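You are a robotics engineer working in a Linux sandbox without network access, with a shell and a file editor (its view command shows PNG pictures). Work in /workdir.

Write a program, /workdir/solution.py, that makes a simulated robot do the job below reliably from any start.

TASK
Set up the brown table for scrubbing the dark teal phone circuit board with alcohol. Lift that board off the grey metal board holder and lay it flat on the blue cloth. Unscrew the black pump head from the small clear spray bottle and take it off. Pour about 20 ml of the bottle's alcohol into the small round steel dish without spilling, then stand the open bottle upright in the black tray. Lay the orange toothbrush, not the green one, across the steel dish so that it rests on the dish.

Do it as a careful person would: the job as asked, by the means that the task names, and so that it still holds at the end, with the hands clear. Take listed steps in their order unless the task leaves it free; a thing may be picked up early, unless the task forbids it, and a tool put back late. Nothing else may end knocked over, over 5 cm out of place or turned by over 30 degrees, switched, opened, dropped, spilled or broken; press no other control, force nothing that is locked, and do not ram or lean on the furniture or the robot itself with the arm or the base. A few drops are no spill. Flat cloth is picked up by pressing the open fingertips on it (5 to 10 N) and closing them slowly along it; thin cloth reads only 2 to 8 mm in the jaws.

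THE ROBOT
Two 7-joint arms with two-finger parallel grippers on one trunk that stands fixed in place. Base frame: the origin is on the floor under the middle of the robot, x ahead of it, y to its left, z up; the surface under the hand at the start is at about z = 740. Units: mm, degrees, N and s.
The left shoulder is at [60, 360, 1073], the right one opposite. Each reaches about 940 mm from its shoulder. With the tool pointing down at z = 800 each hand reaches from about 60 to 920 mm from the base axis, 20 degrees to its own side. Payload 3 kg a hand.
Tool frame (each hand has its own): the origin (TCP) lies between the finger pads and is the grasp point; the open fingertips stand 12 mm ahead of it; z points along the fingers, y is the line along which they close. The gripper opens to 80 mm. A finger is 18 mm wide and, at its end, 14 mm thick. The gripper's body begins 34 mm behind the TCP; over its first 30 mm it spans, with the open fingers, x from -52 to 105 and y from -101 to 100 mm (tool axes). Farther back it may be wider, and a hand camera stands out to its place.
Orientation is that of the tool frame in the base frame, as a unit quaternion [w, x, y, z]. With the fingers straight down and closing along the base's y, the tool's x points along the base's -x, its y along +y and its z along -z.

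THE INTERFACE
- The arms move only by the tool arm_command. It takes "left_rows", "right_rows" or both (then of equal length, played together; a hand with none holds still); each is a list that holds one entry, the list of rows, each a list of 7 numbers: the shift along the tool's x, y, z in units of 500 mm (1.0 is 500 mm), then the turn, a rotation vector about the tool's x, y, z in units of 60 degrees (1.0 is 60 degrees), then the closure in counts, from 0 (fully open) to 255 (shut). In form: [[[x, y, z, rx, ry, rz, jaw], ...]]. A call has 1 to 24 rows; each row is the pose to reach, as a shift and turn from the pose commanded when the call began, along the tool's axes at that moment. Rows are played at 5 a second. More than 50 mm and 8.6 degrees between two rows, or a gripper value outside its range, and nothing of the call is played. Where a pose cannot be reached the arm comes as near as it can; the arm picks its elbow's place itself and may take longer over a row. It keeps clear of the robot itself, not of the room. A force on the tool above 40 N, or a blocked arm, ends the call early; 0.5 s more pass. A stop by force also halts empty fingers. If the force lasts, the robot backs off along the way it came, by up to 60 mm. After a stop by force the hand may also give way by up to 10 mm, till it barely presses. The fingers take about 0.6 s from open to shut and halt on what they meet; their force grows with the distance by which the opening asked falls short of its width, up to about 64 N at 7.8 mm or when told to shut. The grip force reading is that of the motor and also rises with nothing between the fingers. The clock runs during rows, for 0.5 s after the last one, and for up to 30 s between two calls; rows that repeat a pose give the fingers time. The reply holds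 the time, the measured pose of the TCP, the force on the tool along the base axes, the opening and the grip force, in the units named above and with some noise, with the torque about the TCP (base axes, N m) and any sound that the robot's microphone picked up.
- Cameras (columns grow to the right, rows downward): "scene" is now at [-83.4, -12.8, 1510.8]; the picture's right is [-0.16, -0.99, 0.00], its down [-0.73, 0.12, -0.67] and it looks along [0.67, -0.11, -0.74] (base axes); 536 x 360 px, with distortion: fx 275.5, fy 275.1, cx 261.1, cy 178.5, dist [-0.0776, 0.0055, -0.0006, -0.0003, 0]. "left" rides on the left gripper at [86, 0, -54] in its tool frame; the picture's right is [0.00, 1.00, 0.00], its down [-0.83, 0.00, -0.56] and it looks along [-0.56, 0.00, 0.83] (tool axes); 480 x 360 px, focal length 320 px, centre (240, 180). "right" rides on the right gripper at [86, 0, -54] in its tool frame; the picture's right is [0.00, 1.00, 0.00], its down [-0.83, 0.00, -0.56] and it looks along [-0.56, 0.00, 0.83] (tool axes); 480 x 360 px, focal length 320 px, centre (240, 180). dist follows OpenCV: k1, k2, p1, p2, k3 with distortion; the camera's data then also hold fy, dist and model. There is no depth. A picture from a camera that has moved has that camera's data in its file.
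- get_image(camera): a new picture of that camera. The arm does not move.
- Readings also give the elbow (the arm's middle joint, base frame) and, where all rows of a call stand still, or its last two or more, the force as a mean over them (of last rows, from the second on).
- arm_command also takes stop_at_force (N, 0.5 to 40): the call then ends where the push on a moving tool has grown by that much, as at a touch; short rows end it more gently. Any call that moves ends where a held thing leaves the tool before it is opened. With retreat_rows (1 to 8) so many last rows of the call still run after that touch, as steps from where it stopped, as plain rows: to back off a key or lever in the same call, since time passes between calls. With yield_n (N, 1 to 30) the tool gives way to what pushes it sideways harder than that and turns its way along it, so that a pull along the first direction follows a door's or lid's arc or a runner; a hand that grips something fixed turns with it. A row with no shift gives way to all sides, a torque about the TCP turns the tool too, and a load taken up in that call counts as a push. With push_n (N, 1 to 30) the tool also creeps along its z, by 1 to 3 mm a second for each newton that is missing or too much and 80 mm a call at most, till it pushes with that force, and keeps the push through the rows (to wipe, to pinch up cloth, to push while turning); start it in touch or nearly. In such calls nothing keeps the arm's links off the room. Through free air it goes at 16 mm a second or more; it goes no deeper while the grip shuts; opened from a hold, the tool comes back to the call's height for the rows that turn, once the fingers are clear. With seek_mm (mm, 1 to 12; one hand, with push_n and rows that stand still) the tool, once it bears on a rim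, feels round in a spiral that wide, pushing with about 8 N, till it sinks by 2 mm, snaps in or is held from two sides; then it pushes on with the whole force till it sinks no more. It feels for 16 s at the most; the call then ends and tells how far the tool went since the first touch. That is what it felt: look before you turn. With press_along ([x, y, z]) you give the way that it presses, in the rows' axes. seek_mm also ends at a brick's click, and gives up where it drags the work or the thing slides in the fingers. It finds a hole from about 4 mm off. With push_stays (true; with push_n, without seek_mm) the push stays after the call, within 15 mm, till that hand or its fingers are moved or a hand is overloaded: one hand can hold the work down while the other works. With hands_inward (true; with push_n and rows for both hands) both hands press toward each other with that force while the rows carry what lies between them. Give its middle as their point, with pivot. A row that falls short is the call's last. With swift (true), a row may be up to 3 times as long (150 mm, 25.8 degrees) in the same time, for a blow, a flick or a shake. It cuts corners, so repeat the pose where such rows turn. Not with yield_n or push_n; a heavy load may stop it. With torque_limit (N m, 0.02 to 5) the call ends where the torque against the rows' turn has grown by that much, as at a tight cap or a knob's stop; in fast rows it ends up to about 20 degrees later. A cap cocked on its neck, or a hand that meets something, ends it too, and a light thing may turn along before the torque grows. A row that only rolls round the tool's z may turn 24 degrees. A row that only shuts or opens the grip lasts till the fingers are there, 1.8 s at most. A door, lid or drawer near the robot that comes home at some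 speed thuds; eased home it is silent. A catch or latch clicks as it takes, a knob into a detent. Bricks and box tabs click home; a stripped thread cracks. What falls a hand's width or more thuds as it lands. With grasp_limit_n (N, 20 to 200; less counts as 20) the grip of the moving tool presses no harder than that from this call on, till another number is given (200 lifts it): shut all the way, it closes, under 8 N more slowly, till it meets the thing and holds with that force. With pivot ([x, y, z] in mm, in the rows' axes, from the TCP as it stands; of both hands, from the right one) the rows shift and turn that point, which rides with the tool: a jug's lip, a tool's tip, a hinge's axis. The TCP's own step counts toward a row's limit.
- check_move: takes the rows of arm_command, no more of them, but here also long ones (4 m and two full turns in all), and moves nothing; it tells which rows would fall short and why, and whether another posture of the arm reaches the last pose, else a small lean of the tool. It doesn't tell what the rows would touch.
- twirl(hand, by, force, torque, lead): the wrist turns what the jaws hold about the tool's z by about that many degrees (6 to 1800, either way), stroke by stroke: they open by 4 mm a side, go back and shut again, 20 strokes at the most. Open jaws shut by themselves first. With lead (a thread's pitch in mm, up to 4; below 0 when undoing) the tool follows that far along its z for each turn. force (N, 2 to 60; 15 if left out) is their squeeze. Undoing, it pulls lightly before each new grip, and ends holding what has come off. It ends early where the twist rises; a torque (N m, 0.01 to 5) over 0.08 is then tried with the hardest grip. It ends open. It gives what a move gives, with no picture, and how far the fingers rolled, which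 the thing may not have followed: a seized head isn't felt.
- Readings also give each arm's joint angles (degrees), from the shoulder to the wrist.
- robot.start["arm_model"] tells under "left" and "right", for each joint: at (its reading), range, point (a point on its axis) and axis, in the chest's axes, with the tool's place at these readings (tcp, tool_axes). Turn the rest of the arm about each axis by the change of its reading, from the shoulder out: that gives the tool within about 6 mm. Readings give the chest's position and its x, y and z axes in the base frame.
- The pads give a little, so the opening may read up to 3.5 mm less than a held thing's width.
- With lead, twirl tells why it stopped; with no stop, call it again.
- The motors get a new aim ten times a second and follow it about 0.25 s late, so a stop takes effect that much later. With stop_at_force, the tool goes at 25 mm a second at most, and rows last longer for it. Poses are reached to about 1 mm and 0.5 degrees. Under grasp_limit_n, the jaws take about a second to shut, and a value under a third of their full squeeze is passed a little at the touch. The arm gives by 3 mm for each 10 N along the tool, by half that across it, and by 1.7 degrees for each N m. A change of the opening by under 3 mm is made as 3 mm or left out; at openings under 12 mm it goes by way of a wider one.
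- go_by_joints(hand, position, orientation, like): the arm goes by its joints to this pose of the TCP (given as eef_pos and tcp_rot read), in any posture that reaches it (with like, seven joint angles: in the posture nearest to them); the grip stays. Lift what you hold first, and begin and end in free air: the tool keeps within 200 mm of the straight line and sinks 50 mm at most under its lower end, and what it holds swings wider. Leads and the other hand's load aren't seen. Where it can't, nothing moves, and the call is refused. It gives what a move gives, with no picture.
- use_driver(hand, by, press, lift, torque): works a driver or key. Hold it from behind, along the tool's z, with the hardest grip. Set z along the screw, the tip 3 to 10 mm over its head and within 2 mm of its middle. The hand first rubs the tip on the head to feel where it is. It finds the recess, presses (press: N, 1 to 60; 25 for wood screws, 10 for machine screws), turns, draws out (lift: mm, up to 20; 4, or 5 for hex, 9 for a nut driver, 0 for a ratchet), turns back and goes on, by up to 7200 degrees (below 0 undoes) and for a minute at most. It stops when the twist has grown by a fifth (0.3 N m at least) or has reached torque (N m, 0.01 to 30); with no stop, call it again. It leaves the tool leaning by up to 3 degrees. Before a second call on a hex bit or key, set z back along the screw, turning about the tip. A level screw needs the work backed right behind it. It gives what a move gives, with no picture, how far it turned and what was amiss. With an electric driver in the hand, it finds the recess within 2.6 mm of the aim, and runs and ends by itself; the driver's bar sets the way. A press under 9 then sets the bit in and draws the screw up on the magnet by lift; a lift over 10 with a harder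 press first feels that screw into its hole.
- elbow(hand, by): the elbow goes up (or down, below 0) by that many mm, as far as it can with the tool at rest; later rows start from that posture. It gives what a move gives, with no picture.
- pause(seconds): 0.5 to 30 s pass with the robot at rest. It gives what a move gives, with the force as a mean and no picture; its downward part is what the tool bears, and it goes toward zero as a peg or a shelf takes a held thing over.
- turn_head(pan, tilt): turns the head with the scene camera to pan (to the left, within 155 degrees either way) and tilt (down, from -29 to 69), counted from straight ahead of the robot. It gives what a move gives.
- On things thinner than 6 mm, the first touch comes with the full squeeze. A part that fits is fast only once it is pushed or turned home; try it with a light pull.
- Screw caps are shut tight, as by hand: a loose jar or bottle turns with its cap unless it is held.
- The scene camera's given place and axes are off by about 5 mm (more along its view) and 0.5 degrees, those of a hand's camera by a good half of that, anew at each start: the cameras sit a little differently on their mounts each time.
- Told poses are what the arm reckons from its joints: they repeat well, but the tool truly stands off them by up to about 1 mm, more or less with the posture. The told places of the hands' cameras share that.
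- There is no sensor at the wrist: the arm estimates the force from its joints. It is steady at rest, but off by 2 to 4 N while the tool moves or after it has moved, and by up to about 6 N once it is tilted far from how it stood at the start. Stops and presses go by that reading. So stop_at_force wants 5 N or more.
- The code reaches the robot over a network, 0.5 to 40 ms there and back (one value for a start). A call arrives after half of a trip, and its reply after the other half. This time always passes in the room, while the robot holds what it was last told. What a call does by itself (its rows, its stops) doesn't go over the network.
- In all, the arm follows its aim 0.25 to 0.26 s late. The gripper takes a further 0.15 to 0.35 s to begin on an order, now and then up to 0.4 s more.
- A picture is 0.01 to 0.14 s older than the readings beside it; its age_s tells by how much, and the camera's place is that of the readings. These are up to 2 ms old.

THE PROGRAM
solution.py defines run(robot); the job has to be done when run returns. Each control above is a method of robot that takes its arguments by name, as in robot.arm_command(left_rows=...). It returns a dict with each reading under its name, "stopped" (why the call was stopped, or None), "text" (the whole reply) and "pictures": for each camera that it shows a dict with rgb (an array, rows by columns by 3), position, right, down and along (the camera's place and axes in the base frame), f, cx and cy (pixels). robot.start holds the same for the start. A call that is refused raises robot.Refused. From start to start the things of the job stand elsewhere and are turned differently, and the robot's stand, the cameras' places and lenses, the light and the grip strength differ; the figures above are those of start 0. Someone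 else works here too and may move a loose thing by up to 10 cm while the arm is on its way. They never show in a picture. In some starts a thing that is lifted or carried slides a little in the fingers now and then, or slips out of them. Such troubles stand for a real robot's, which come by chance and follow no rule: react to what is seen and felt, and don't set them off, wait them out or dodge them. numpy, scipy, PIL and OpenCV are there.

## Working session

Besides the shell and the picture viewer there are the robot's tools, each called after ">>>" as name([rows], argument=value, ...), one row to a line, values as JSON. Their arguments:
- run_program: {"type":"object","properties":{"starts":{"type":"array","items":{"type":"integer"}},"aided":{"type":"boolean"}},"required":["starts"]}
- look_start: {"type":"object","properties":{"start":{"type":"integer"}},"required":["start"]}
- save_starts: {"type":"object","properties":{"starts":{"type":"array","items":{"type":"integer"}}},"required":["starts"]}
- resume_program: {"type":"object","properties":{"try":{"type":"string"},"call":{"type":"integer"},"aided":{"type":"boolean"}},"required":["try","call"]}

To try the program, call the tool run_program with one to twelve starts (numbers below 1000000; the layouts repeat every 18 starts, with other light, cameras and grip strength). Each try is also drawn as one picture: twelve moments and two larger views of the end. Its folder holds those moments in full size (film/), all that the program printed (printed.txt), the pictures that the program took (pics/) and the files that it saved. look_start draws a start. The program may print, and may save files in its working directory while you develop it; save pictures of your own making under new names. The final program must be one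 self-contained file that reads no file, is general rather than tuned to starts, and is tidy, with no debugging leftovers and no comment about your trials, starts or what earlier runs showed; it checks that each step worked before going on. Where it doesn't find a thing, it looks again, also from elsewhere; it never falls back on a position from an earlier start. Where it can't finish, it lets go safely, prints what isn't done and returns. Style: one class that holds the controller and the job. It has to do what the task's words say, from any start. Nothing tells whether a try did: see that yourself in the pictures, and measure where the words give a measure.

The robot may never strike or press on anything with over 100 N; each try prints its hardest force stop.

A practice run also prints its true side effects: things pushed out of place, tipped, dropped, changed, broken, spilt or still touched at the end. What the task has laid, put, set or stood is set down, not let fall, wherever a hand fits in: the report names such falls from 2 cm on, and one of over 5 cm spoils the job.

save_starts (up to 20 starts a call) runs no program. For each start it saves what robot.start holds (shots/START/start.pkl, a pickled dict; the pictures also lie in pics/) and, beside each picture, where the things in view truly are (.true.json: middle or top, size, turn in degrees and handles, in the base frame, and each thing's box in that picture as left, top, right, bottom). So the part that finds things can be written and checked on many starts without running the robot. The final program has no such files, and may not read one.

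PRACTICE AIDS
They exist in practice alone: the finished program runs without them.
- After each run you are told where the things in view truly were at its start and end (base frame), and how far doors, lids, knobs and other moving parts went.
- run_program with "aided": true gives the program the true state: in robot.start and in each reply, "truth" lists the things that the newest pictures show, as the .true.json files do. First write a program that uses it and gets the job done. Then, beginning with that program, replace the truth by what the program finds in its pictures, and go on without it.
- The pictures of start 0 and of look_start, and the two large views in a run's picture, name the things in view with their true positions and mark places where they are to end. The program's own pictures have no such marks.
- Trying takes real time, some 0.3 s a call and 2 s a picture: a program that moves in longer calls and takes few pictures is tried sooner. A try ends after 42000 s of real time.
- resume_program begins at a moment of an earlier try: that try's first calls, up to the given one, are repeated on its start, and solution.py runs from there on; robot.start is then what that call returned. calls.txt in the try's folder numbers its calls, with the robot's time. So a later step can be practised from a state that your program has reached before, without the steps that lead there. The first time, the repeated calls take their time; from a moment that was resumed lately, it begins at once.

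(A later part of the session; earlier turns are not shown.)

View /tmp/o.png

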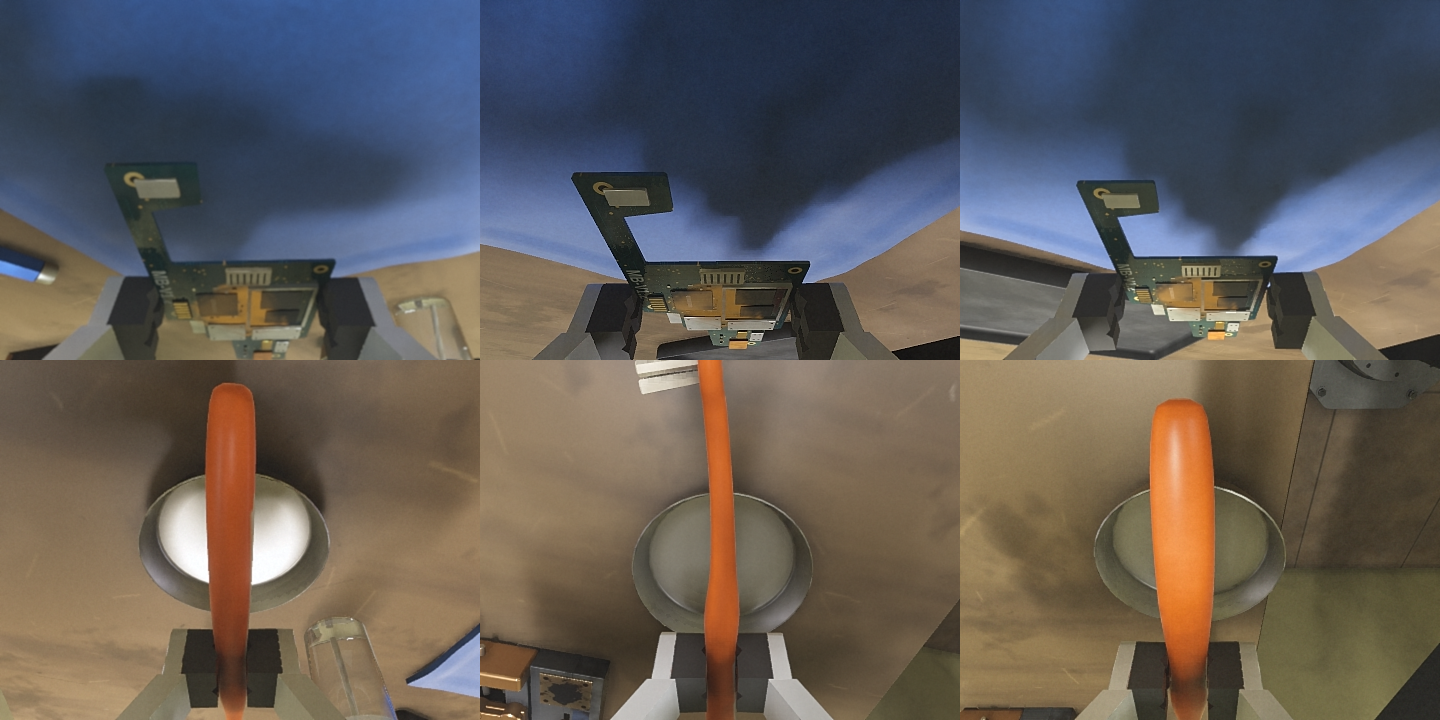

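```bash
cd /workdir; sed -n 1,380p dev/job.py
```

```text
"""Set the table up for scrubbing a phone board with alcohol.

Lengths are in mm and angles in degrees. Poses are 4 x 4 matrices in the base frame. A thing's own frame lies at
the middle of its foot, with z up.
"""
from collections import namedtuple
from contextlib import suppress

import cv2
import numpy as np
from numpy.linalg import inv, norm
from scipy.ndimage import distance_transform_edt
from scipy.spatial.transform import Rotation


def shift(x=0.0, y=0.0, z=0.0):
    pose = np.eye(4)
    pose[:3, 3] = x, y, z
    return pose


def spin(x=0.0, y=0.0, z=0.0):
    """A turn given as a rotation vector."""
    pose = np.eye(4)
    pose[:3, :3] = cv2.Rodrigues(np.radians([x, y, z]))[0]
    return pose


def facing(bearing, tilt=0.0):
    """The tool pointing down, then raised by tilt toward the bearing. Its camera looks that way too."""
    return spin(z=bearing) @ spin(y=180 - tilt)


def turn_of(pose):
    return Rotation.from_matrix(pose[:3, :3]).as_rotvec(degrees=True)


def bearing_of(vector):
    return np.degrees(np.arctan2(vector[1], vector[0]))


def heading_of(tool):
    """The bearing that a tool faces."""
    return bearing_of(np.cross(tool[:3, 1], UP))


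def wrap(angle, middle=0.0):
    return (angle - middle + 180) % 360 - 180 + middle


def apply(pose, points):
    return np.asarray(points, float)[..., :3] @ pose[:3, :3].T + pose[:3, 3]


def grid(*axes):
    return np.stack(np.meshgrid(*axes, indexing="ij"), -1).reshape(-1, len(axes)).astype(float)


def edge(a, b, count, depth=9):
    """Marks along a straight edge. A mark is a point, the outward normal there and the thing's depth behind it."""
    a, b = np.array(a, float), np.array(b, float)
    normal = np.cross(b - a, UP) / norm(b - a)
    return [[*(a + (b - a) * (k + 0.5) / count), *normal, depth] for k in range(count)]


def box(length, width, height):
    corners = [(x * length / 2, y * width / 2, height) for x, y in ((1, 1), (-1, 1), (-1, -1), (1, -1), (1, 1))]
    return [mark for a, b in zip(corners, corners[1:]) for mark in edge(a, b, 10)]


def arc(radius, height, angles, depth=6):
    """Marks on a round thing that is seen along its x."""
    return [[radius * c, radius * s, height, c, s, 0, depth]
            for c, s in zip(np.cos(np.radians(angles)), np.sin(np.radians(angles)))]


def flanks(radius, heights, depth):
    return [mark for height in heights for mark in arc(radius, height, (90, -90), depth)]


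TABLE = 740.0
UP = np.array([0.0, 0.0, 1.0])
SIDE = {"left": 1, "right": -1}
STRAIGHT_ELBOW = 30.0
WANTED_ML = 20.0
ML_PER_MM = 1.0
# The level that stays in the bottle when it is tipped this far from upright.
LEVEL_AND_TIP = (2, 9, 21.5, 36.2, 48), (110, 103.2, 96, 90, 84.5)

# The table is mapped in cells; what is not bare counts as clutter or, if it is large, as an appliance.
CELL = 4
MAP_X, MAP_Y = np.arange(200, 1100, CELL), np.arange(-680, 760, CELL)
CLUTTER_HEIGHT, APPLIANCE_HEIGHT = 26, 135

# Outlines by which the things are recognised.
BOARD = [mark for a, b, count, depth in (
    ((-23, 24), (-23, -17), 8, 2), ((-24, -18), (-46, -18), 4, 3), ((-58, -25), (-22, -25), 7, 3),
    ((-46, -18), (-47, -8), 2, 2), ((-47, -8), (-58, -8), 2, 2), ((-10, 10), (-10, 23), 3, 5),
    ((-12, 25), (-22, 25), 2, 7), ((-5, -16), (-10, -4), 3, 7), ((35, -4), (59, -1), 6, 4),
    ((34.5, 7), (34.5, -3), 3, 7), ((60, 6), (50, 6), 3, 3), ((-12, -4), (-20, -4), 3, 6))
    for mark in edge((*a, 0), (*b, 0), count, depth)]
BRUSH_HALF_WIDTH = (-89, -83, -70, -40, -12, 2, 20, 50, 66, 82, 89), (2, 5, 6.5, 7, 6, 7, 4.5, 3.2, 5.6, 5.8, 2)
BRUSH = [[x, side * half, 9 + x / 30, 0, side, 0, half]
         for x in range(-84, 85, 6) for half in [np.interp(x, *BRUSH_HALF_WIDTH)] for side in (1, -1)]
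BRUSH += [[89 * way, y, 9.5 + 3.5 * way, way, 0, 0, 8] for way in (1, -1) for y in np.linspace(-2, 2, 7)]
BRUSH_BESIDE_LABEL = [mark for mark in BRUSH if not -70 < mark[0] < -14]
CAP = (flanks(12.3, (98, 102, 106, 109), 6) + flanks(6.6, (124, 127, 130), 3)
       + arc(6.6, 131, range(-60, 61, 24), 3) + arc(12.3, 95, range(110, 251, 20)))

# A trait: across its marks, at least `spread` to either side, a colour cue falls by about `contrast`.
# A look: the traits (outline first), the turn after which it repeats (0 if round), its heights, the least score.
Trait = namedtuple("Trait", "marks cue contrast spread")
Look = namedtuple("Look", "traits period heights least")
LOOKS = {
    "board": Look([Trait(BOARD, "teal", 0.25, 1.3)], 360, (25.5, 4), 0.5),
    "cloth": Look([Trait(box(186, 186, 4), "blue", 0.7, 5)], 90, (0,), 0.5),
    "bottle": Look([Trait(CAP, "black", 0.6, 1.3)], 0, (0,), 0.8),
    "open bottle": Look([Trait(flanks(19, range(3, 40, 3), 3), "warm", 0.1, 1.5)], 0, (4,), 0.78),
    "dish": Look([Trait(arc(40, 19, range(0, 360, 8)), "grey", 0.14, 1.8),
                  Trait(arc(31, 8, range(0, 360, 20), 20), "pale", 0.3, 20)], 0, (0,), 0.6),
    "tray": Look([Trait(box(150, 190, 10), "black", 0.5, 3)], 180, (0,), 0.56),
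    "brush": Look([Trait(BRUSH_BESIDE_LABEL, "orange", 0.4, 2.5), Trait(BRUSH, "red", 0.3, 2.5)], 360, (0,), 0.6),
}

# The hands work on the bottle in the air between them; these grasps are given in the bottle's frame.
STATION = shift(560, -30, TABLE + 107) @ spin(z=-100)
BODY_GRASP = shift(z=38) @ facing(0, 90)
SHOULDER_GRASP = shift(z=76) @ facing(180, 25)
HEAD_GRASP = shift(z=103) @ facing(90)
COLLAR_GRASP = shift(z=108) @ facing(200, 90) @ spin(z=180)
STANDBY = {"left": shift(560, 300, 1000) @ facing(-90, 30), "right": shift(520, -260, 1030) @ facing(30)}

# Things that are carried: points that bound them, their width in the jaws, the squeeze, their pose on the table.
Cargo = namedtuple("Cargo", "points width force rest")
CARGO = {
    "board": Cargo(grid((-59, 0, 59), (-25, 25), [0]), 49.5, 20, shift(z=4)),
    "bottle": Cargo(np.vstack([arc(19, z, range(0, 360, 30)) for z in (0, 40, 80, 104)]), 37, 40, shift(z=-2)),
    "pump head": Cargo(grid((-12, 12), (-12, 12), range(10, 140, 25)), 24, 30,
                       shift(z=13.5) @ facing(0) @ inv(COLLAR_GRASP)),
    "brush": Cargo(grid(range(-90, 91, 30), (-7, 7), (2, 15)), 11, 25, shift()),
}
Load = namedtuple("Load", "name grasp")

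# In the tool frame: the hand as spheres (x, y, z, radius), a point that its camera sees well, and how far that
# point has to be moved to show past a load.
HAND = np.array([[0, 28, 3, 9], [0, -28, 3, 9], [0, 33, -20, 12], [0, -33, -20, 12], [-35, 0, -55, 22],
                 [88, 0, -58, 25], [0, 0, -140, 58], [0, 0, -220, 65]]
                + [[0, y, -62, 30] for y in (-75, -38, 0, 38, 75)])
SIGHT = np.array([-58.0, 0.0, 222.0])
PAST = {("left", "bottle"): (60, 0, 0), ("right", "bottle"): (0, 125, 0), ("right", "brush"): (0, 100, 0)}


class Job:
    """Controller, sight and steps of the job. A RuntimeError stands for a trouble after which a step is retried."""

    def __init__(self, robot):
        self.robot = robot
        self.state = robot.start
        self.jaws = {hand: 0.0 for hand in SIDE}
        self.load = {hand: None for hand in SIDE}
        self.parked = {hand: False for hand in SIDE}
        self.mount = {hand: self.calibrate(hand) for hand in SIDE}
        self.known = {}
        self.overview = self.bare = self.top = self.tall = None
        self.full_level = self.level = None

    # ---- The arms

    def pose(self, hand):
        w, x, y, z = self.state[hand + "_tcp_rot"]
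        pose = shift(*self.state[hand + "_eef_pos"])
        pose[:3, :3] = Rotation.from_quat([x, y, z, w]).as_matrix()
        return pose

    def gap(self, hand):
        return self.state[hand + "_finger_gap"]

    def holds(self, hand, name):
        return bool(self.load[hand]) and self.load[hand].name == name

    @staticmethod
    def outward(hand, pose):
        """Bearing of a pose as seen from the shoulder."""
        return bearing_of(pose[:2, 3] - (60, 360 * SIDE[hand]))

    def coordinates(self, hand, pose, wrist=-45.0):
        """Position, lean and twist of a tool pose; the twist is wound so that the last joint is near `wrist`."""
        axis = np.cross(-UP, pose[:3, 2])
        lean = axis / max(norm(axis), 1e-9) * np.degrees(np.arctan2(norm(axis), -pose[2, 2]))
        twist = bearing_of(-(spin(*-lean) @ pose)[:2, 0])
        return np.r_[pose[:3, 3], lean, wrap(twist, self.outward(hand, pose) + SIDE[hand] * wrist)]

    @staticmethod
    def compose(coordinates):
        return shift(*coordinates[:3]) @ spin(*coordinates[3:6]) @ facing(coordinates[6])

    def chain(self, hand, joints):
        """The tool's pose at these joint angles, and how it moves with each of them."""
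        model = self.robot.start["arm_model"][hand]
        frame, points, axes = shift(*self.state["chest position"]), [], []
        for point, axis, angle in zip(np.array(model["point"]), np.array(model["axis"]), joints - model["at"]):
            points.append(apply(frame, point))
            axes.append(frame[:3, :3] @ axis)
            frame = frame @ shift(*point) @ spin(*axis * angle) @ shift(*-point)
        tool = shift(*model["tcp"])
        tool[:3, :3] = np.transpose(model["tool_axes"])
        tool = frame @ tool
        return tool, np.hstack([np.cross(axes, tool[:3, 3] - points) / 300, axes]).T

    def posture(self, hand, pose):
        """Elbow-up joint angles for a pose, and how far they stay from their limits (below 0: out of reach)."""
        low, high = np.transpose(self.robot.start["arm_model"][hand]["range"])
        low[3], high[3] = STRAIGHT_ELBOW, high[3] + 4
        goal, outward = self.coordinates(hand, pose), self.outward(hand, pose)
        joints = usual = np.array([-SIDE[hand] * outward, 25, 0, 115, 0, 40, SIDE[hand] * (goal[6] - outward)])
        for share in (0.5, 1.0):
            aim = self.compose(goal * [1, 1, 1, share, share, share, 1])
            for count in range(20):
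                tool, jacobian = self.chain(hand, joints)
                error = np.r_[(aim - tool)[:3, 3] / 300, np.radians(turn_of(aim @ inv(tool)))]
                solver = jacobian.T @ inv(jacobian @ jacobian.T + 1e-3 * np.eye(6))
                ease = 0.05 * np.radians(usual - joints) - 0.3 * ((2 * joints - low - high) / (high - low)) ** 11
                step = solver @ error + (count < 13) * (ease - solver @ jacobian @ ease)
                step *= 0.3 / max(np.abs(step).max(), 0.3)
                joints = np.clip(joints + np.degrees(step), low + 3, high - 3)
        return joints, np.minimum(joints - low, high - joints).min() if norm(error) < 0.004 else -1.0

    def play(self, hand, poses, **options):
        """Take the tool through poses. True if a touch that was asked for ended the move."""
        self.parked[hand] = False
        for first in range(0, len(poses), 24):
            part = poses[first:first + 24]
            steps = inv(self.pose(hand)) @ np.array(part)
            rows = [np.r_[step[:3, 3] / 500, turn_of(step) / 60, self.jaws[hand]].tolist() for step in steps]
            self.state = self.robot.arm_command(**{hand + "_rows": [rows]}, **options)
            stopped = self.state["stopped"]
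            self.check_holds()
            if stopped and "stop_at_force" in options:
                return True
            miss = inv(part[-1]) @ self.pose(hand)
            if stopped or norm(miss[:3, 3]) > 8 or norm(turn_of(miss)) > 4:
                raise RuntimeError(f"the {hand} hand fell short: {stopped or 'out of reach'}")
        return False

    def path(self, hand, here, pose, step=30, turn=6):
        """Poses along a straight line, at most `step` and `turn` apart."""
        start = self.coordinates(hand, here, self.state[hand + "_joint angles"][6])
        way = self.coordinates(hand, pose) - start
        if norm(turn_of(inv(here) @ pose)) < 30:
            way[6] = wrap(way[6])
        count = int(max(norm(way[:3]) / step, (norm(way[3:6]) + abs(way[6])) / turn)) + 1
        return [self.compose(start + way * (k + 1) / count) for k in range(count)]

    def move(self, hand, pose, step=30, turn=6, **options):
        return self.play(hand, self.path(hand, self.pose(hand), pose, step, turn), **options)

    def rise(self, hand, height):
        pose = self.pose(hand)
        if height > pose[2, 3] + 3:
            self.move(hand, shift(z=height - pose[2, 3]) @ pose, step=20)

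    def swing(self, hand, pose):
        """A move by the joints, high over the table, that ends with the elbow up."""
        x, y, z, w = Rotation.from_matrix(pose[:3, :3]).as_quat().tolist()
        self.state = self.robot.go_by_joints(hand=hand, position=pose[:3, 3].tolist(), orientation=[w, x, y, z],
                                             like=self.posture(hand, pose)[0].tolist())
        self.parked[hand] = False
        if self.state["stopped"]:
            raise RuntimeError(f"the {hand} arm was stopped: {self.state['stopped']}")

    def travel(self, hand, pose):
        """Go up, across and down to a pose."""
        if self.parked[hand]:
            self.swing(hand, shift(z=max(1000 - pose[2, 3], 0)) @ pose)
        else:
            self.rise(hand, pose[2, 3])
            over = shift(z=self.pose(hand)[2, 3] - pose[2, 3]) @ pose
            if not np.allclose(over, self.pose(hand), rtol=0, atol=[0.05, 0.05, 0.05, 5]):
                self.move(hand, over)
        self.move(hand, pose, step=20)

    def park(self, hand):
        """Take an empty hand out of the way of the other one and of the head camera."""
        if not self.parked[hand]:
            with suppress(RuntimeError):
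                self.rise(hand, 1000)
            if self.pose(hand)[2, 3] < 940:
                raise RuntimeError(f"the {hand} hand can't be lifted")
            inside = 250 - SIDE[hand] * self.pose(hand)[1, 3]
            if inside > 0 and any(self.load.values()):
                self.move(hand, shift(y=SIDE[hand] * inside) @ self.pose(hand))
            self.swing(hand, shift(390, 490 * SIDE[hand], 1100) @ facing(0))
            self.parked[hand] = True

    def lower(self, hand, pose):
        """Go down gently to a pose or a touch; a lone stop may be noise. Gives the height that is left."""
        left = np.inf
        for force in (5, 8, 12):
            touched = self.move(hand, pose, step=2.5, stop_at_force=force)
            before, left = left, self.pose(hand)[2, 3] - pose[2, 3]
            if not touched or left < 3 or before - left < 2:
                break
        return left

    def wait(self, seconds):
        self.state = self.robot.pause(seconds=seconds)

    def set_jaws(self, hand, opening, **options):
        self.jaws[hand] = 255 * (1 - min(opening, 80) / 80)
        self.state = self.robot.arm_command(**{hand + "_rows": [[[0.0] * 6 + [self.jaws[hand]]] * 3]}, **options)

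    def release(self, hand, opening):
        self.load[hand] = None
        self.set_jaws(hand, opening)

    def grip(self, hand, name, grasp, width=None, force=None):
        """Shut the jaws on a thing, and open them again if what they meet is not as wide as it."""
        opening = self.gap(hand)
        self.set_jaws(hand, 0, grasp_limit_n=force or CARGO[name].force)
        if abs(self.gap(hand) - (width or CARGO[name].width)) > 3.5:
            self.release(hand, opening)
            raise RuntimeError(f"the {hand} hand missed the {name}")
        self.load[hand] = Load(name, grasp)

    def check_holds(self):
        """Jaws that have lost their squeeze get time to close: on a narrower part, or on nothing."""
        for hand, load in self.load.items():
            for _ in range(6):
                if load and self.state[hand + "_gripper_force"] < 5:
                    self.wait(1)
            if load and self.gap(hand) < 4:
                self.load[hand] = None
                raise RuntimeError(f"the {load.name} slipped out of the {hand} hand")

    # ---- Pictures

    @staticmethod
    def project(picture, points):
        ray = np.asarray(points, np.float32) - np.float32(picture["position"])
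        depth = np.maximum(ray @ np.float32(picture["along"]), 1)
        x, y = ray @ np.float32(picture["right"]) / depth, ray @ np.float32(picture["down"]) / depth
        if "dist" in picture:
            k1, k2, p1, p2, k3 = np.float32(picture["dist"])
            r = np.minimum(x * x + y * y, 3)
            gain = 1 + r * (k1 + r * (k2 + r * k3))
            x, y = (x * gain + 2 * p1 * x * y + p2 * (r + 2 * x * x), y * gain + p1 * (r + 2 * y * y) + 2 * p2 * x * y)
        return (np.float32(picture["cx"] + picture["f"] * x - 0.5),
                np.float32(picture["cy"] + picture.get("fy", picture["f"]) * y - 0.5))

    def sample(self, picture, image, points):
        """Values of an image at a two-dimensional array of points in space; NaN where they are out of view."""
        return cv2.remap(image, *self.project(picture, points), cv2.INTER_LINEAR, borderValue=[np.nan] * 3)

    def calibrate(self, hand):
        """How far a hand's camera sits off its told place (tool axes), from the edges of the open fingers."""
        picture, tool = self.state["pictures"][hand], self.pose(hand)
        image = cv2.GaussianBlur(np.sqrt(np.float32(picture["rgb"]).mean(2)), (0, 0), 1.5)
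        edges = np.array([[7.7, 2.5, 10, 7.7, 7, 10, 0, 0, 0.5], [7.7, 9.9, -5, 7.7, 9.9, 8, 0, 0.5, 0],
                          [4.7, 7.2, -6.85, -5.3, 7.2, -6.85, 0, 0.5, 0]])
        points = np.vstack(np.linspace(edges[:, :3], edges[:, 3:6], 6)) + (0, self.gap(hand) / 2, 0)
        normals = np.tile(edges[:, 6:], (6, 1))
        points, normals = (np.vstack([half, half * (1, -1, 1)]) for half in (points, normals))
        offset = np.zeros(3)
        for size, count in ((1, 10), (0.5, 2), (0.25, 2), (0.125, 2)):
            trials = offset + size * grid(*[np.arange(-count, count + 1)] * 3)
            outer, inner = (self.sample(picture, image, apply(tool, points + way * normals - trials[:, None]))
                            for way in (1, -1))
            offset = trials[np.nan_to_num(np.clip(outer - inner, -1, 3)).mean(1).argmax()]
        return offset

    def look(self, camera):
        """A new picture; from a hand, with its camera's true place and a mask of the fingers and their load."""
        picture = dict(self.robot.get_image(camera=camera)["pictures"][camera])
        picture["hidden"] = np.zeros(picture["rgb"].shape[:2], np.uint8)
        if camera in SIDE:
            tool, load = self.pose(camera), self.load[camera]
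            picture["position"] = picture["position"] + tool[:3, :3] @ self.mount[camera]
            finger = grid((-10, 10), (0, 13), (13, -20)) + (0, self.gap(camera) / 2, 0)
            finger[3::4, 1] += 12
            shapes = [apply(tool, finger * (1, side, 1)) for side in (1, -1)]
```

```bash
cd /workdir; sed -n 380,720p dev/job.py
```

```text
            shapes = [apply(tool, finger * (1, side, 1)) for side in (1, -1)]
            if load:
                shapes.append(apply(tool @ inv(load.grasp), CARGO[load.name].points))
            for points in shapes:
                hull = cv2.convexHull(np.int32(np.clip(np.transpose(self.project(picture, points)), -5000, 5000)))
                cv2.fillConvexPoly(picture["hidden"], hull, 1)
                cv2.polylines(picture["hidden"], [hull], True, 1, 10)
        return picture

    @staticmethod
    def cue(picture, colour):
        """An image that is high where the colour shows, whatever the light."""
        if colour not in picture:
            r, g, b = cv2.split(np.log(cv2.GaussianBlur(np.float32(picture["rgb"]), (0, 0), 0.7) + 10))
            image = {"teal": np.minimum(g - r, g - b + 0.3), "blue": b - np.maximum(r, g),
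                     "black": -g - 0.7 * np.abs(b - r), "grey": np.minimum(b - r, 0.1) + g - r,
                     "orange": np.minimum(r - b, 1.8 * (g - b)), "pale": np.minimum(r, b),
                     "warm": r - b, "red": r, "dark": -g, "wet": b - r - g}[colour]
            picture[colour] = np.where(picture["hidden"] > 0, np.float32("nan"), image)
        return picture[colour]

    def match(self, picture, trait, places, spread=0.0, turned=False, in_view=0.75):
        """For each place (x, y, z, yaw), how well a trait shows there, from 0 to 1.

        Unless it is turned by the yaw, it faces the camera. It scores less if under `in_view` of it can be seen.
        """
        image, marks, spread = self.cue(picture, trait.cue), np.array(trait.marks), max(spread, trait.spread)
        point, normal = marks[:, :3], marks[:, 3:6]
        x, y, z = np.float32(np.vstack([point - normal * np.minimum(marks[:, 6:], spread), point + normal * spread])).T
        scores = []
        for part in np.array_split(np.float32(places), len(places) // 8000 + 1):
            yaw = part[:, 3:] if turned else bearing_of((part[:, :3] - picture["position"]).T)[:, None]
            c, s = np.float32(np.cos(np.radians(yaw))), np.float32(np.sin(np.radians(yaw)))
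            points = np.stack([c * x - s * y, s * x + c * y, z + 0 * c], -1) + part[:, None, :3]
            inner, outer = np.split(self.sample(picture, image, points), 2, axis=1)
            step = np.tanh(1.5 * np.maximum((inner - outer) / trait.contrast, -0.2))
            scores.append(np.nansum(step, 1) / np.maximum(np.isfinite(step).sum(1), in_view * len(marks)))
        return np.concatenate(scores).clip(0)

    def candidates(self, name, picture, places, in_view):
        """The few best fits (score, pose) of a thing that begin at some of these places, the best one first."""
        look = LOOKS[name]

        def score(trials, spread):
            shares = [self.match(picture, trait, trials, spread, look.period > 0, in_view) for trait in look.traits]
            return np.prod(shares, axis=0) ** (1 / len(shares))

        scores, fits = score(places, 1.3 * CELL), []
        while len(fits) < 5 and scores.max() > 0:
            best = places[scores.argmax()]
            scores[(norm(places[:, :3] - best[:3], axis=1) < 14) & (np.abs(wrap(places[:, 3] - best[3])) < 40)] = 0
            pixel = norm(best[:3] - picture["position"]) / picture["f"]
            for size in (1.6, 0.8, 0.4):
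                steps = size * np.arange(-3, 4)
                trials = best + grid(steps, steps, [0], steps if look.period else [0])
                values = score(trials, max(2.6 * size, 1.7 * pixel))
                best = trials[values.argmax()]
            fits.append((values.max(), shift(*best[:3]) @ spin(z=best[3])))
        return sorted(fits, key=lambda fit: -fit[0])

    def search(self, name, picture, cells):
        """Fits of a thing anywhere on these map cells, at any turn and each height at which it may lie."""
        look, outline = LOOKS[name], LOOKS[name].traits[0]
        if outline.spread >= 3:
            cells = cells & (MAP_X % (2 * CELL) == 0)[:, None] & (MAP_Y % (2 * CELL) == 0)
        places = []
        for height in look.heights:
            points = grid(MAP_X, MAP_Y, [TABLE + height]).reshape(*cells.shape, 3)
            likely = cells
            if look.period == 360:
                image = self.cue(picture, outline.cue)
                lit = self.sample(picture, image, points + 4 * UP) > np.nanmedian(image) + 0.5 * outline.contrast
                likely = cells & (cv2.dilate(np.uint8(lit), np.ones((9, 9))) > 0)
            places += [np.insert(points[likely], 3, yaw, axis=1) for yaw in range(0, max(look.period, 1), 6)]
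        places = np.vstack(places)
        return self.candidates(name, picture, places, 0.65) if len(places) else []

    @staticmethod
    def cells_near(pose, radius):
        return np.hypot(MAP_X[:, None] - pose[0, 3], MAP_Y - pose[1, 3]) < radius

    @staticmethod
    def accept(name, fits):
        return fits[0][1] if fits and fits[0][0] > LOOKS[name].least else None

    def confirm(self, name, picture, pose, reach=4):
        """The exact pose of a thing that should show close to this one, or None."""
        steps = np.arange(-reach, reach + 1, 2)
        turns = np.arange(-reach, reach + 1, 4) if LOOKS[name].period else [0]
        places = np.r_[pose[:3, 3], bearing_of(pose[:2, 0])] + grid(steps, steps, [0], turns)
        return self.accept(name, self.candidates(name, picture, places, 0.35))

    # ---- The table

    def survey(self):
        """Clear the head camera's view, and map where the table is bare, cluttered or built up."""
        for hand in SIDE:
            self.park(hand)
        if self.overview is None:
            self.state = self.robot.turn_head(pan=-3, tilt=50)
        self.overview = self.look("scene")
        points = grid(MAP_X, MAP_Y, [TABLE]).reshape(len(MAP_X), -1, 3)
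        colours = self.sample(self.overview, np.float32(self.overview["rgb"]), points)
        r, g, b = cv2.split(np.log(cv2.GaussianBlur(colours, (0, 0), 0.8) + 10))
        middle = self.cells_near(shift(650), 280)
        brown = np.all([np.abs(value - np.nanmedian(value[middle])) < limit
                        for value, limit in ((r - b, 0.16), (r - g, 0.09), (g, 0.45))], axis=0)
        labels = cv2.connectedComponents(np.uint8(self.opened(brown, 8)))[1]
        self.bare = labels == np.bincount(labels[middle & (labels > 0)], minlength=1).argmax()
        self.top = np.maximum.accumulate(~self.opened(~self.bare, 55), axis=0)
        built = self.top & ~self.bare
        for name in ("cloth", "tray"):
            for _, pose in self.search(name, self.overview, built)[:1]:
                built &= ~self.footprint(apply(pose, LOOKS[name].traits[0].marks), 15)
        self.tall = built & (distance_transform_edt(~self.opened(built, 68), CELL) < 30)
        self.top &= ~self.tall

    @staticmethod
    def opened(cells, radius):
        """The part of a region into which a disc of this radius fits."""
        core = distance_transform_edt(cells, CELL) > radius
        return distance_transform_edt(~core, CELL) <= radius if core.any() else core

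    @staticmethod
    def footprint(points, margin):
        cells = np.zeros((len(MAP_X), len(MAP_Y)), np.uint8)
        hull = cv2.convexHull(np.int32((points[:, 1::-1] - (MAP_Y[0], MAP_X[0])) / CELL + 0.5))
        cv2.fillConvexPoly(cells, hull, 1)
        cv2.polylines(cells, [hull], True, 1, max(1, 2 * margin // CELL))
        return cells > 0

    def spheres(self, hand):
        """The shape of a hand and its load, in the tool frame."""
        load = self.load[hand]
        points = apply(inv(load.grasp), CARGO[load.name].points) if load else np.empty((0, 3))
        return np.vstack([HAND, np.insert(points, 3, 0, axis=1)])

    def above(self, hand, pose):
        """A pose, raised if need be till hand and load would pass over an appliance."""
        spheres = self.spheres(hand)
        lowest = (apply(pose, spheres)[:, 2] - spheres[:, 3]).min()
        return shift(z=max(TABLE + APPLIANCE_HEIGHT + 20 - lowest, 0)) @ pose

    def room_gauge(self, hand, target=None):
        """A function that tells how much room hand and load have at some tool poses.

        The target, a name and pose, is what the hand goes to, and so no obstacle.
        """
        clutter = ~self.bare
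        if target:
            clutter &= ~self.footprint(apply(target[1], LOOKS[target[0]].traits[0].marks), 22)
        relief = [(TABLE + height, distance_transform_edt(~cells, CELL))
                  for height, cells in ((CLUTTER_HEIGHT, clutter), (APPLIANCE_HEIGHT, self.tall)) if cells.any()]
        spheres = self.spheres(hand)

        def room(poses):
            x, y, z = np.array([apply(pose, spheres) for pose in poses]).T
            cell = tuple(np.clip(np.searchsorted(axis, at), 0, len(axis) - 1) for axis, at in ((MAP_X, x), (MAP_Y, y)))
            return min((np.hypot(away[cell], np.maximum(z - top, 0)) - spheres[:, 3:]).clip(None, 45).min()
                       for top, away in relief)

        return room

    def choose(self, hand, options, target=None):
        """Of options (cost, tool poses), a cheap one that is well in reach and leaves room round hand and load."""
        room = self.room_gauge(hand, target)

        def cost(option):
            least = room(option[1])
            return option[0] - least - 5 * min(least, 0)

        for _, poses in sorted(options, key=cost):
            if all(self.posture(hand, pose)[1] > 8 for pose in poses):
                return poses
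        return None

    def carry(self, hand, pose):
        """Take a load to a pose, crossing the table no higher than is needed."""
        here, room = self.pose(hand), self.room_gauge(hand)
        for height in np.arange(pose[2, 3], self.above(hand, pose)[2, 3] + 15, 15):
            start, end = (shift(z=height - place[2, 3]) @ place for place in (here, pose))
            if room([start] + self.path(hand, start, end, step=15)) > 12:
                break
        self.move(hand, start, step=20)
        self.travel(hand, end)
        self.move(hand, pose, step=20)

    def aim(self, hand, pose):
        """Turn a hand's camera on a place; a loaded hand keeps its tilt. False if that is out of reach."""
        tool, load = self.pose(hand), self.load[hand]
        tilts = [bearing_of(-tool[2, [2, 0]])] if load else (0, 15, 30)
        x, y, z = SIGHT + PAST.get((hand, load and load.name), 0)
        views = []
        for turn, tilt, side in grid(range(-180, 180, 30), tilts, (y, -y)):
            view = shift(*pose[:3, 3]) @ facing(heading_of(tool) + turn, tilt) @ shift(-x, side, -z)
            if SIDE[hand] * view[1, 3] > -240:
                views.append((abs(turn) / 2 + 3 * tilt, [self.above(hand, view), shift(z=-20) @ view]))
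        chosen = self.choose(hand, views)
        if chosen:
            self.travel(hand, chosen[0])
        return bool(chosen)

    def guesses(self, name):
        """Where to look for a thing: where it was, where the head camera suggests, and then all over the table."""
        if name in self.known:
            yield self.known[name]
        cells = self.top & ~self.opened(self.bare, 24) if LOOKS[name].period else self.top
        yield from (pose for _, pose in self.search(name, self.overview, cells)[:3])
        yield from (shift(x, y, TABLE) for x in (450, 640, 830) for y in (-440, -220, 0, 220, 400))

    def locate(self, hand, name):
        """Find a thing with a hand's camera; it has to show in the middle of the view."""
        for guess in self.guesses(name):
            for _ in range(2):
                if not self.aim(hand, guess):
                    break
                seen = self.accept(name, self.search(name, self.look(hand), self.cells_near(guess, 150)))
                if seen is None:
                    break
                if norm((seen - guess)[:2, 3]) < 30:
                    self.known[name] = seen
                    return seen
                guess = seen
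        raise RuntimeError(f"the {name} was not found")

    def approach(self, hand, name, options, heights):
        """Come down over a thing in stages, looking at each, and begin anew if it has been moved.

        The options (cost, tool pose) are given in the thing's frame. Gives the chosen tool pose in the base frame.
        """
        go = self.carry if self.load[hand] else self.travel
        pose = self.known.get(name) if self.load[hand] else None
        for _ in range(4):
            if pose is None:
                pose = self.locate(hand, name)
            goals = [(cost + norm(turn_of(inv(self.pose(hand)) @ pose @ goal)) / 30,
                      [shift(z=height) @ pose @ goal for height in (0, heights[0])]) for cost, goal in options]
            chosen = self.choose(hand, goals, (name, pose))
            if not chosen:
                raise RuntimeError(f"the {name} is out of reach")
            goal = inv(pose) @ chosen[0]
            for height in heights:
                go(hand, shift(z=height) @ pose @ goal)
                pose = self.confirm(name, self.look(hand), pose)
                if pose is None:
                    break
                self.known[name] = pose
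            else:
                self.travel(hand, shift(z=30 if self.load[hand] else 14) @ pose @ goal)
                return pose @ goal
        raise RuntimeError(f"the {name} is not where it was seen")

    def pick(self, hand, name, grasps, opening, heights, width=None):
        self.set_jaws(hand, opening)
        pose = self.approach(hand, name, grasps, heights)
        if self.lower(hand, pose) > 9:
            raise RuntimeError(f"something is in the way at the {name}")
        self.grip(hand, name, inv(self.known[name]) @ self.pose(hand), width)
        self.move(hand, shift(z=25) @ self.pose(hand), step=6)

    def set_down(self, hand, pose):
        """Lower the load till it rests, let go and draw back. Gives the pose in which it was left."""
        load = self.load[hand]
        if self.lower(hand, pose) > 20:
            raise RuntimeError(f"something is in the way under the {load.name}")
        left = self.pose(hand) @ inv(load.grasp)
        self.release(hand, self.gap(hand) + 13)
        self.move(hand, self.pose(hand) @ shift(z=-60), step=12)
        self.bare &= ~self.footprint(apply(left, CARGO[load.name].points), 8)
        return left

    def put_aside(self, hand):
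        """Set a hand's load down on a free part of the table."""
        load = self.load[hand]
        rest = CARGO[load.name].rest @ load.grasp
        rest = spin(z=-heading_of(rest)) @ rest
        spots = [(np.hypot(x - 580, y - 170) / 40 + abs(turn) / 30,
                  [shift(x, SIDE[hand] * y, TABLE) @ spin(z=-SIDE[hand] * turn) @ rest])
                 for x, y, turn in grid(range(440, 740, 20), range(40, 420, 20), range(-30, 91, 30))]
        spot = self.choose(hand, spots)
        if not spot:
            raise RuntimeError(f"there is no free place for the {load.name}")
        self.travel(hand, self.above(hand, spot[0]))
        self.travel(hand, shift(z=30) @ spot[0])
        self.set_down(hand, spot[0])

    # ---- The bottle between the hands

    def read_level(self, expected, highest):
        """Bring the right hand's bottle to the station and measure how high the alcohol stands in it, or None."""
        self.travel("right", STATION @ self.load["right"].grasp)
        if self.parked["left"]:
            self.travel("left", STANDBY["left"])
        levels = []
        for offset in (0, -6, 4, -10, -3):
            self.move("left", STATION @ shift(-150, 0, np.clip(expected, 24, 48) + offset + 51) @ facing(0, 62))
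            self.wait(1)
            picture = self.look("left")
            foot = self.find_foot(picture)
            level = None if foot is None else self.find_surface(picture, foot, highest)
            if level is None:
                continue
            for other in levels:
                if abs(level - other) < 1.6:
                    self.load["right"] = Load("bottle", inv(foot) @ self.pose("right"))
                    return (level + other) / 2
            levels.append(level)
            expected = level
        return None

    def profile(self, picture, colour, pose, heights):
        """A cue's median across the bottle at each height."""
        points = apply(pose, grid([0], np.arange(-13, 13.1, 0.5), heights)).reshape(-1, len(heights), 3)
        return np.nan_to_num(np.median(self.sample(picture, self.cue(picture, colour), points), axis=0))

    def thin_lines(self, picture, pose, heights, way):
        """How strongly a thin dark (way 1) or bright (way -1) line runs across the bottle at each height."""
        line, above, below = (way * self.profile(picture, "dark", pose, heights + z) for z in (0, 1.9, -1.9))
        return (line - np.maximum(above, below)).clip(0)

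    def find_foot(self, picture):
        """The pose of the bottle that hangs at the station, by its dark flanks and the bright band of its bottom."""
        steps = np.arange(-20, 20, 0.25)
        places = np.insert(apply(STATION, grid([0], steps, [0])), 3, 0, axis=1)
        scores = self.match(picture, Trait(flanks(19, range(10, 56, 3), 1), "dark", 0.15, 1.2), places)
        if scores.max() < 0.4:
            return None
        axis = STATION @ shift(y=steps[scores.argmax()])
        steps -= 10
        band = self.thin_lines(picture, axis, steps + 1.5, -1)
        lowest = steps[np.argmax(band > 0.5 * band.max())]
        return axis @ shift(z=steps[(band * (steps < lowest + 2)).argmax()]) if band.max() > 0.03 else axis

    def find_surface(self, picture, foot, highest):
        """The height under which the bottle looks darker and bluer; a dark line, at times faint, marks it."""
        heights = np.arange(7, highest, 0.25)
        below, above = (np.mean([self.profile(picture, "wet", foot, heights + way * z) for z in (1, 2, 3, 4)], axis=0)
                        for way in (-1, 1))
        scores = 0.1 * np.tanh((below - above) / 0.1) + 2 * self.thin_lines(picture, foot, heights, 1)
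        return heights[scores.argmax()] if scores.max() > 0.05 else None
```

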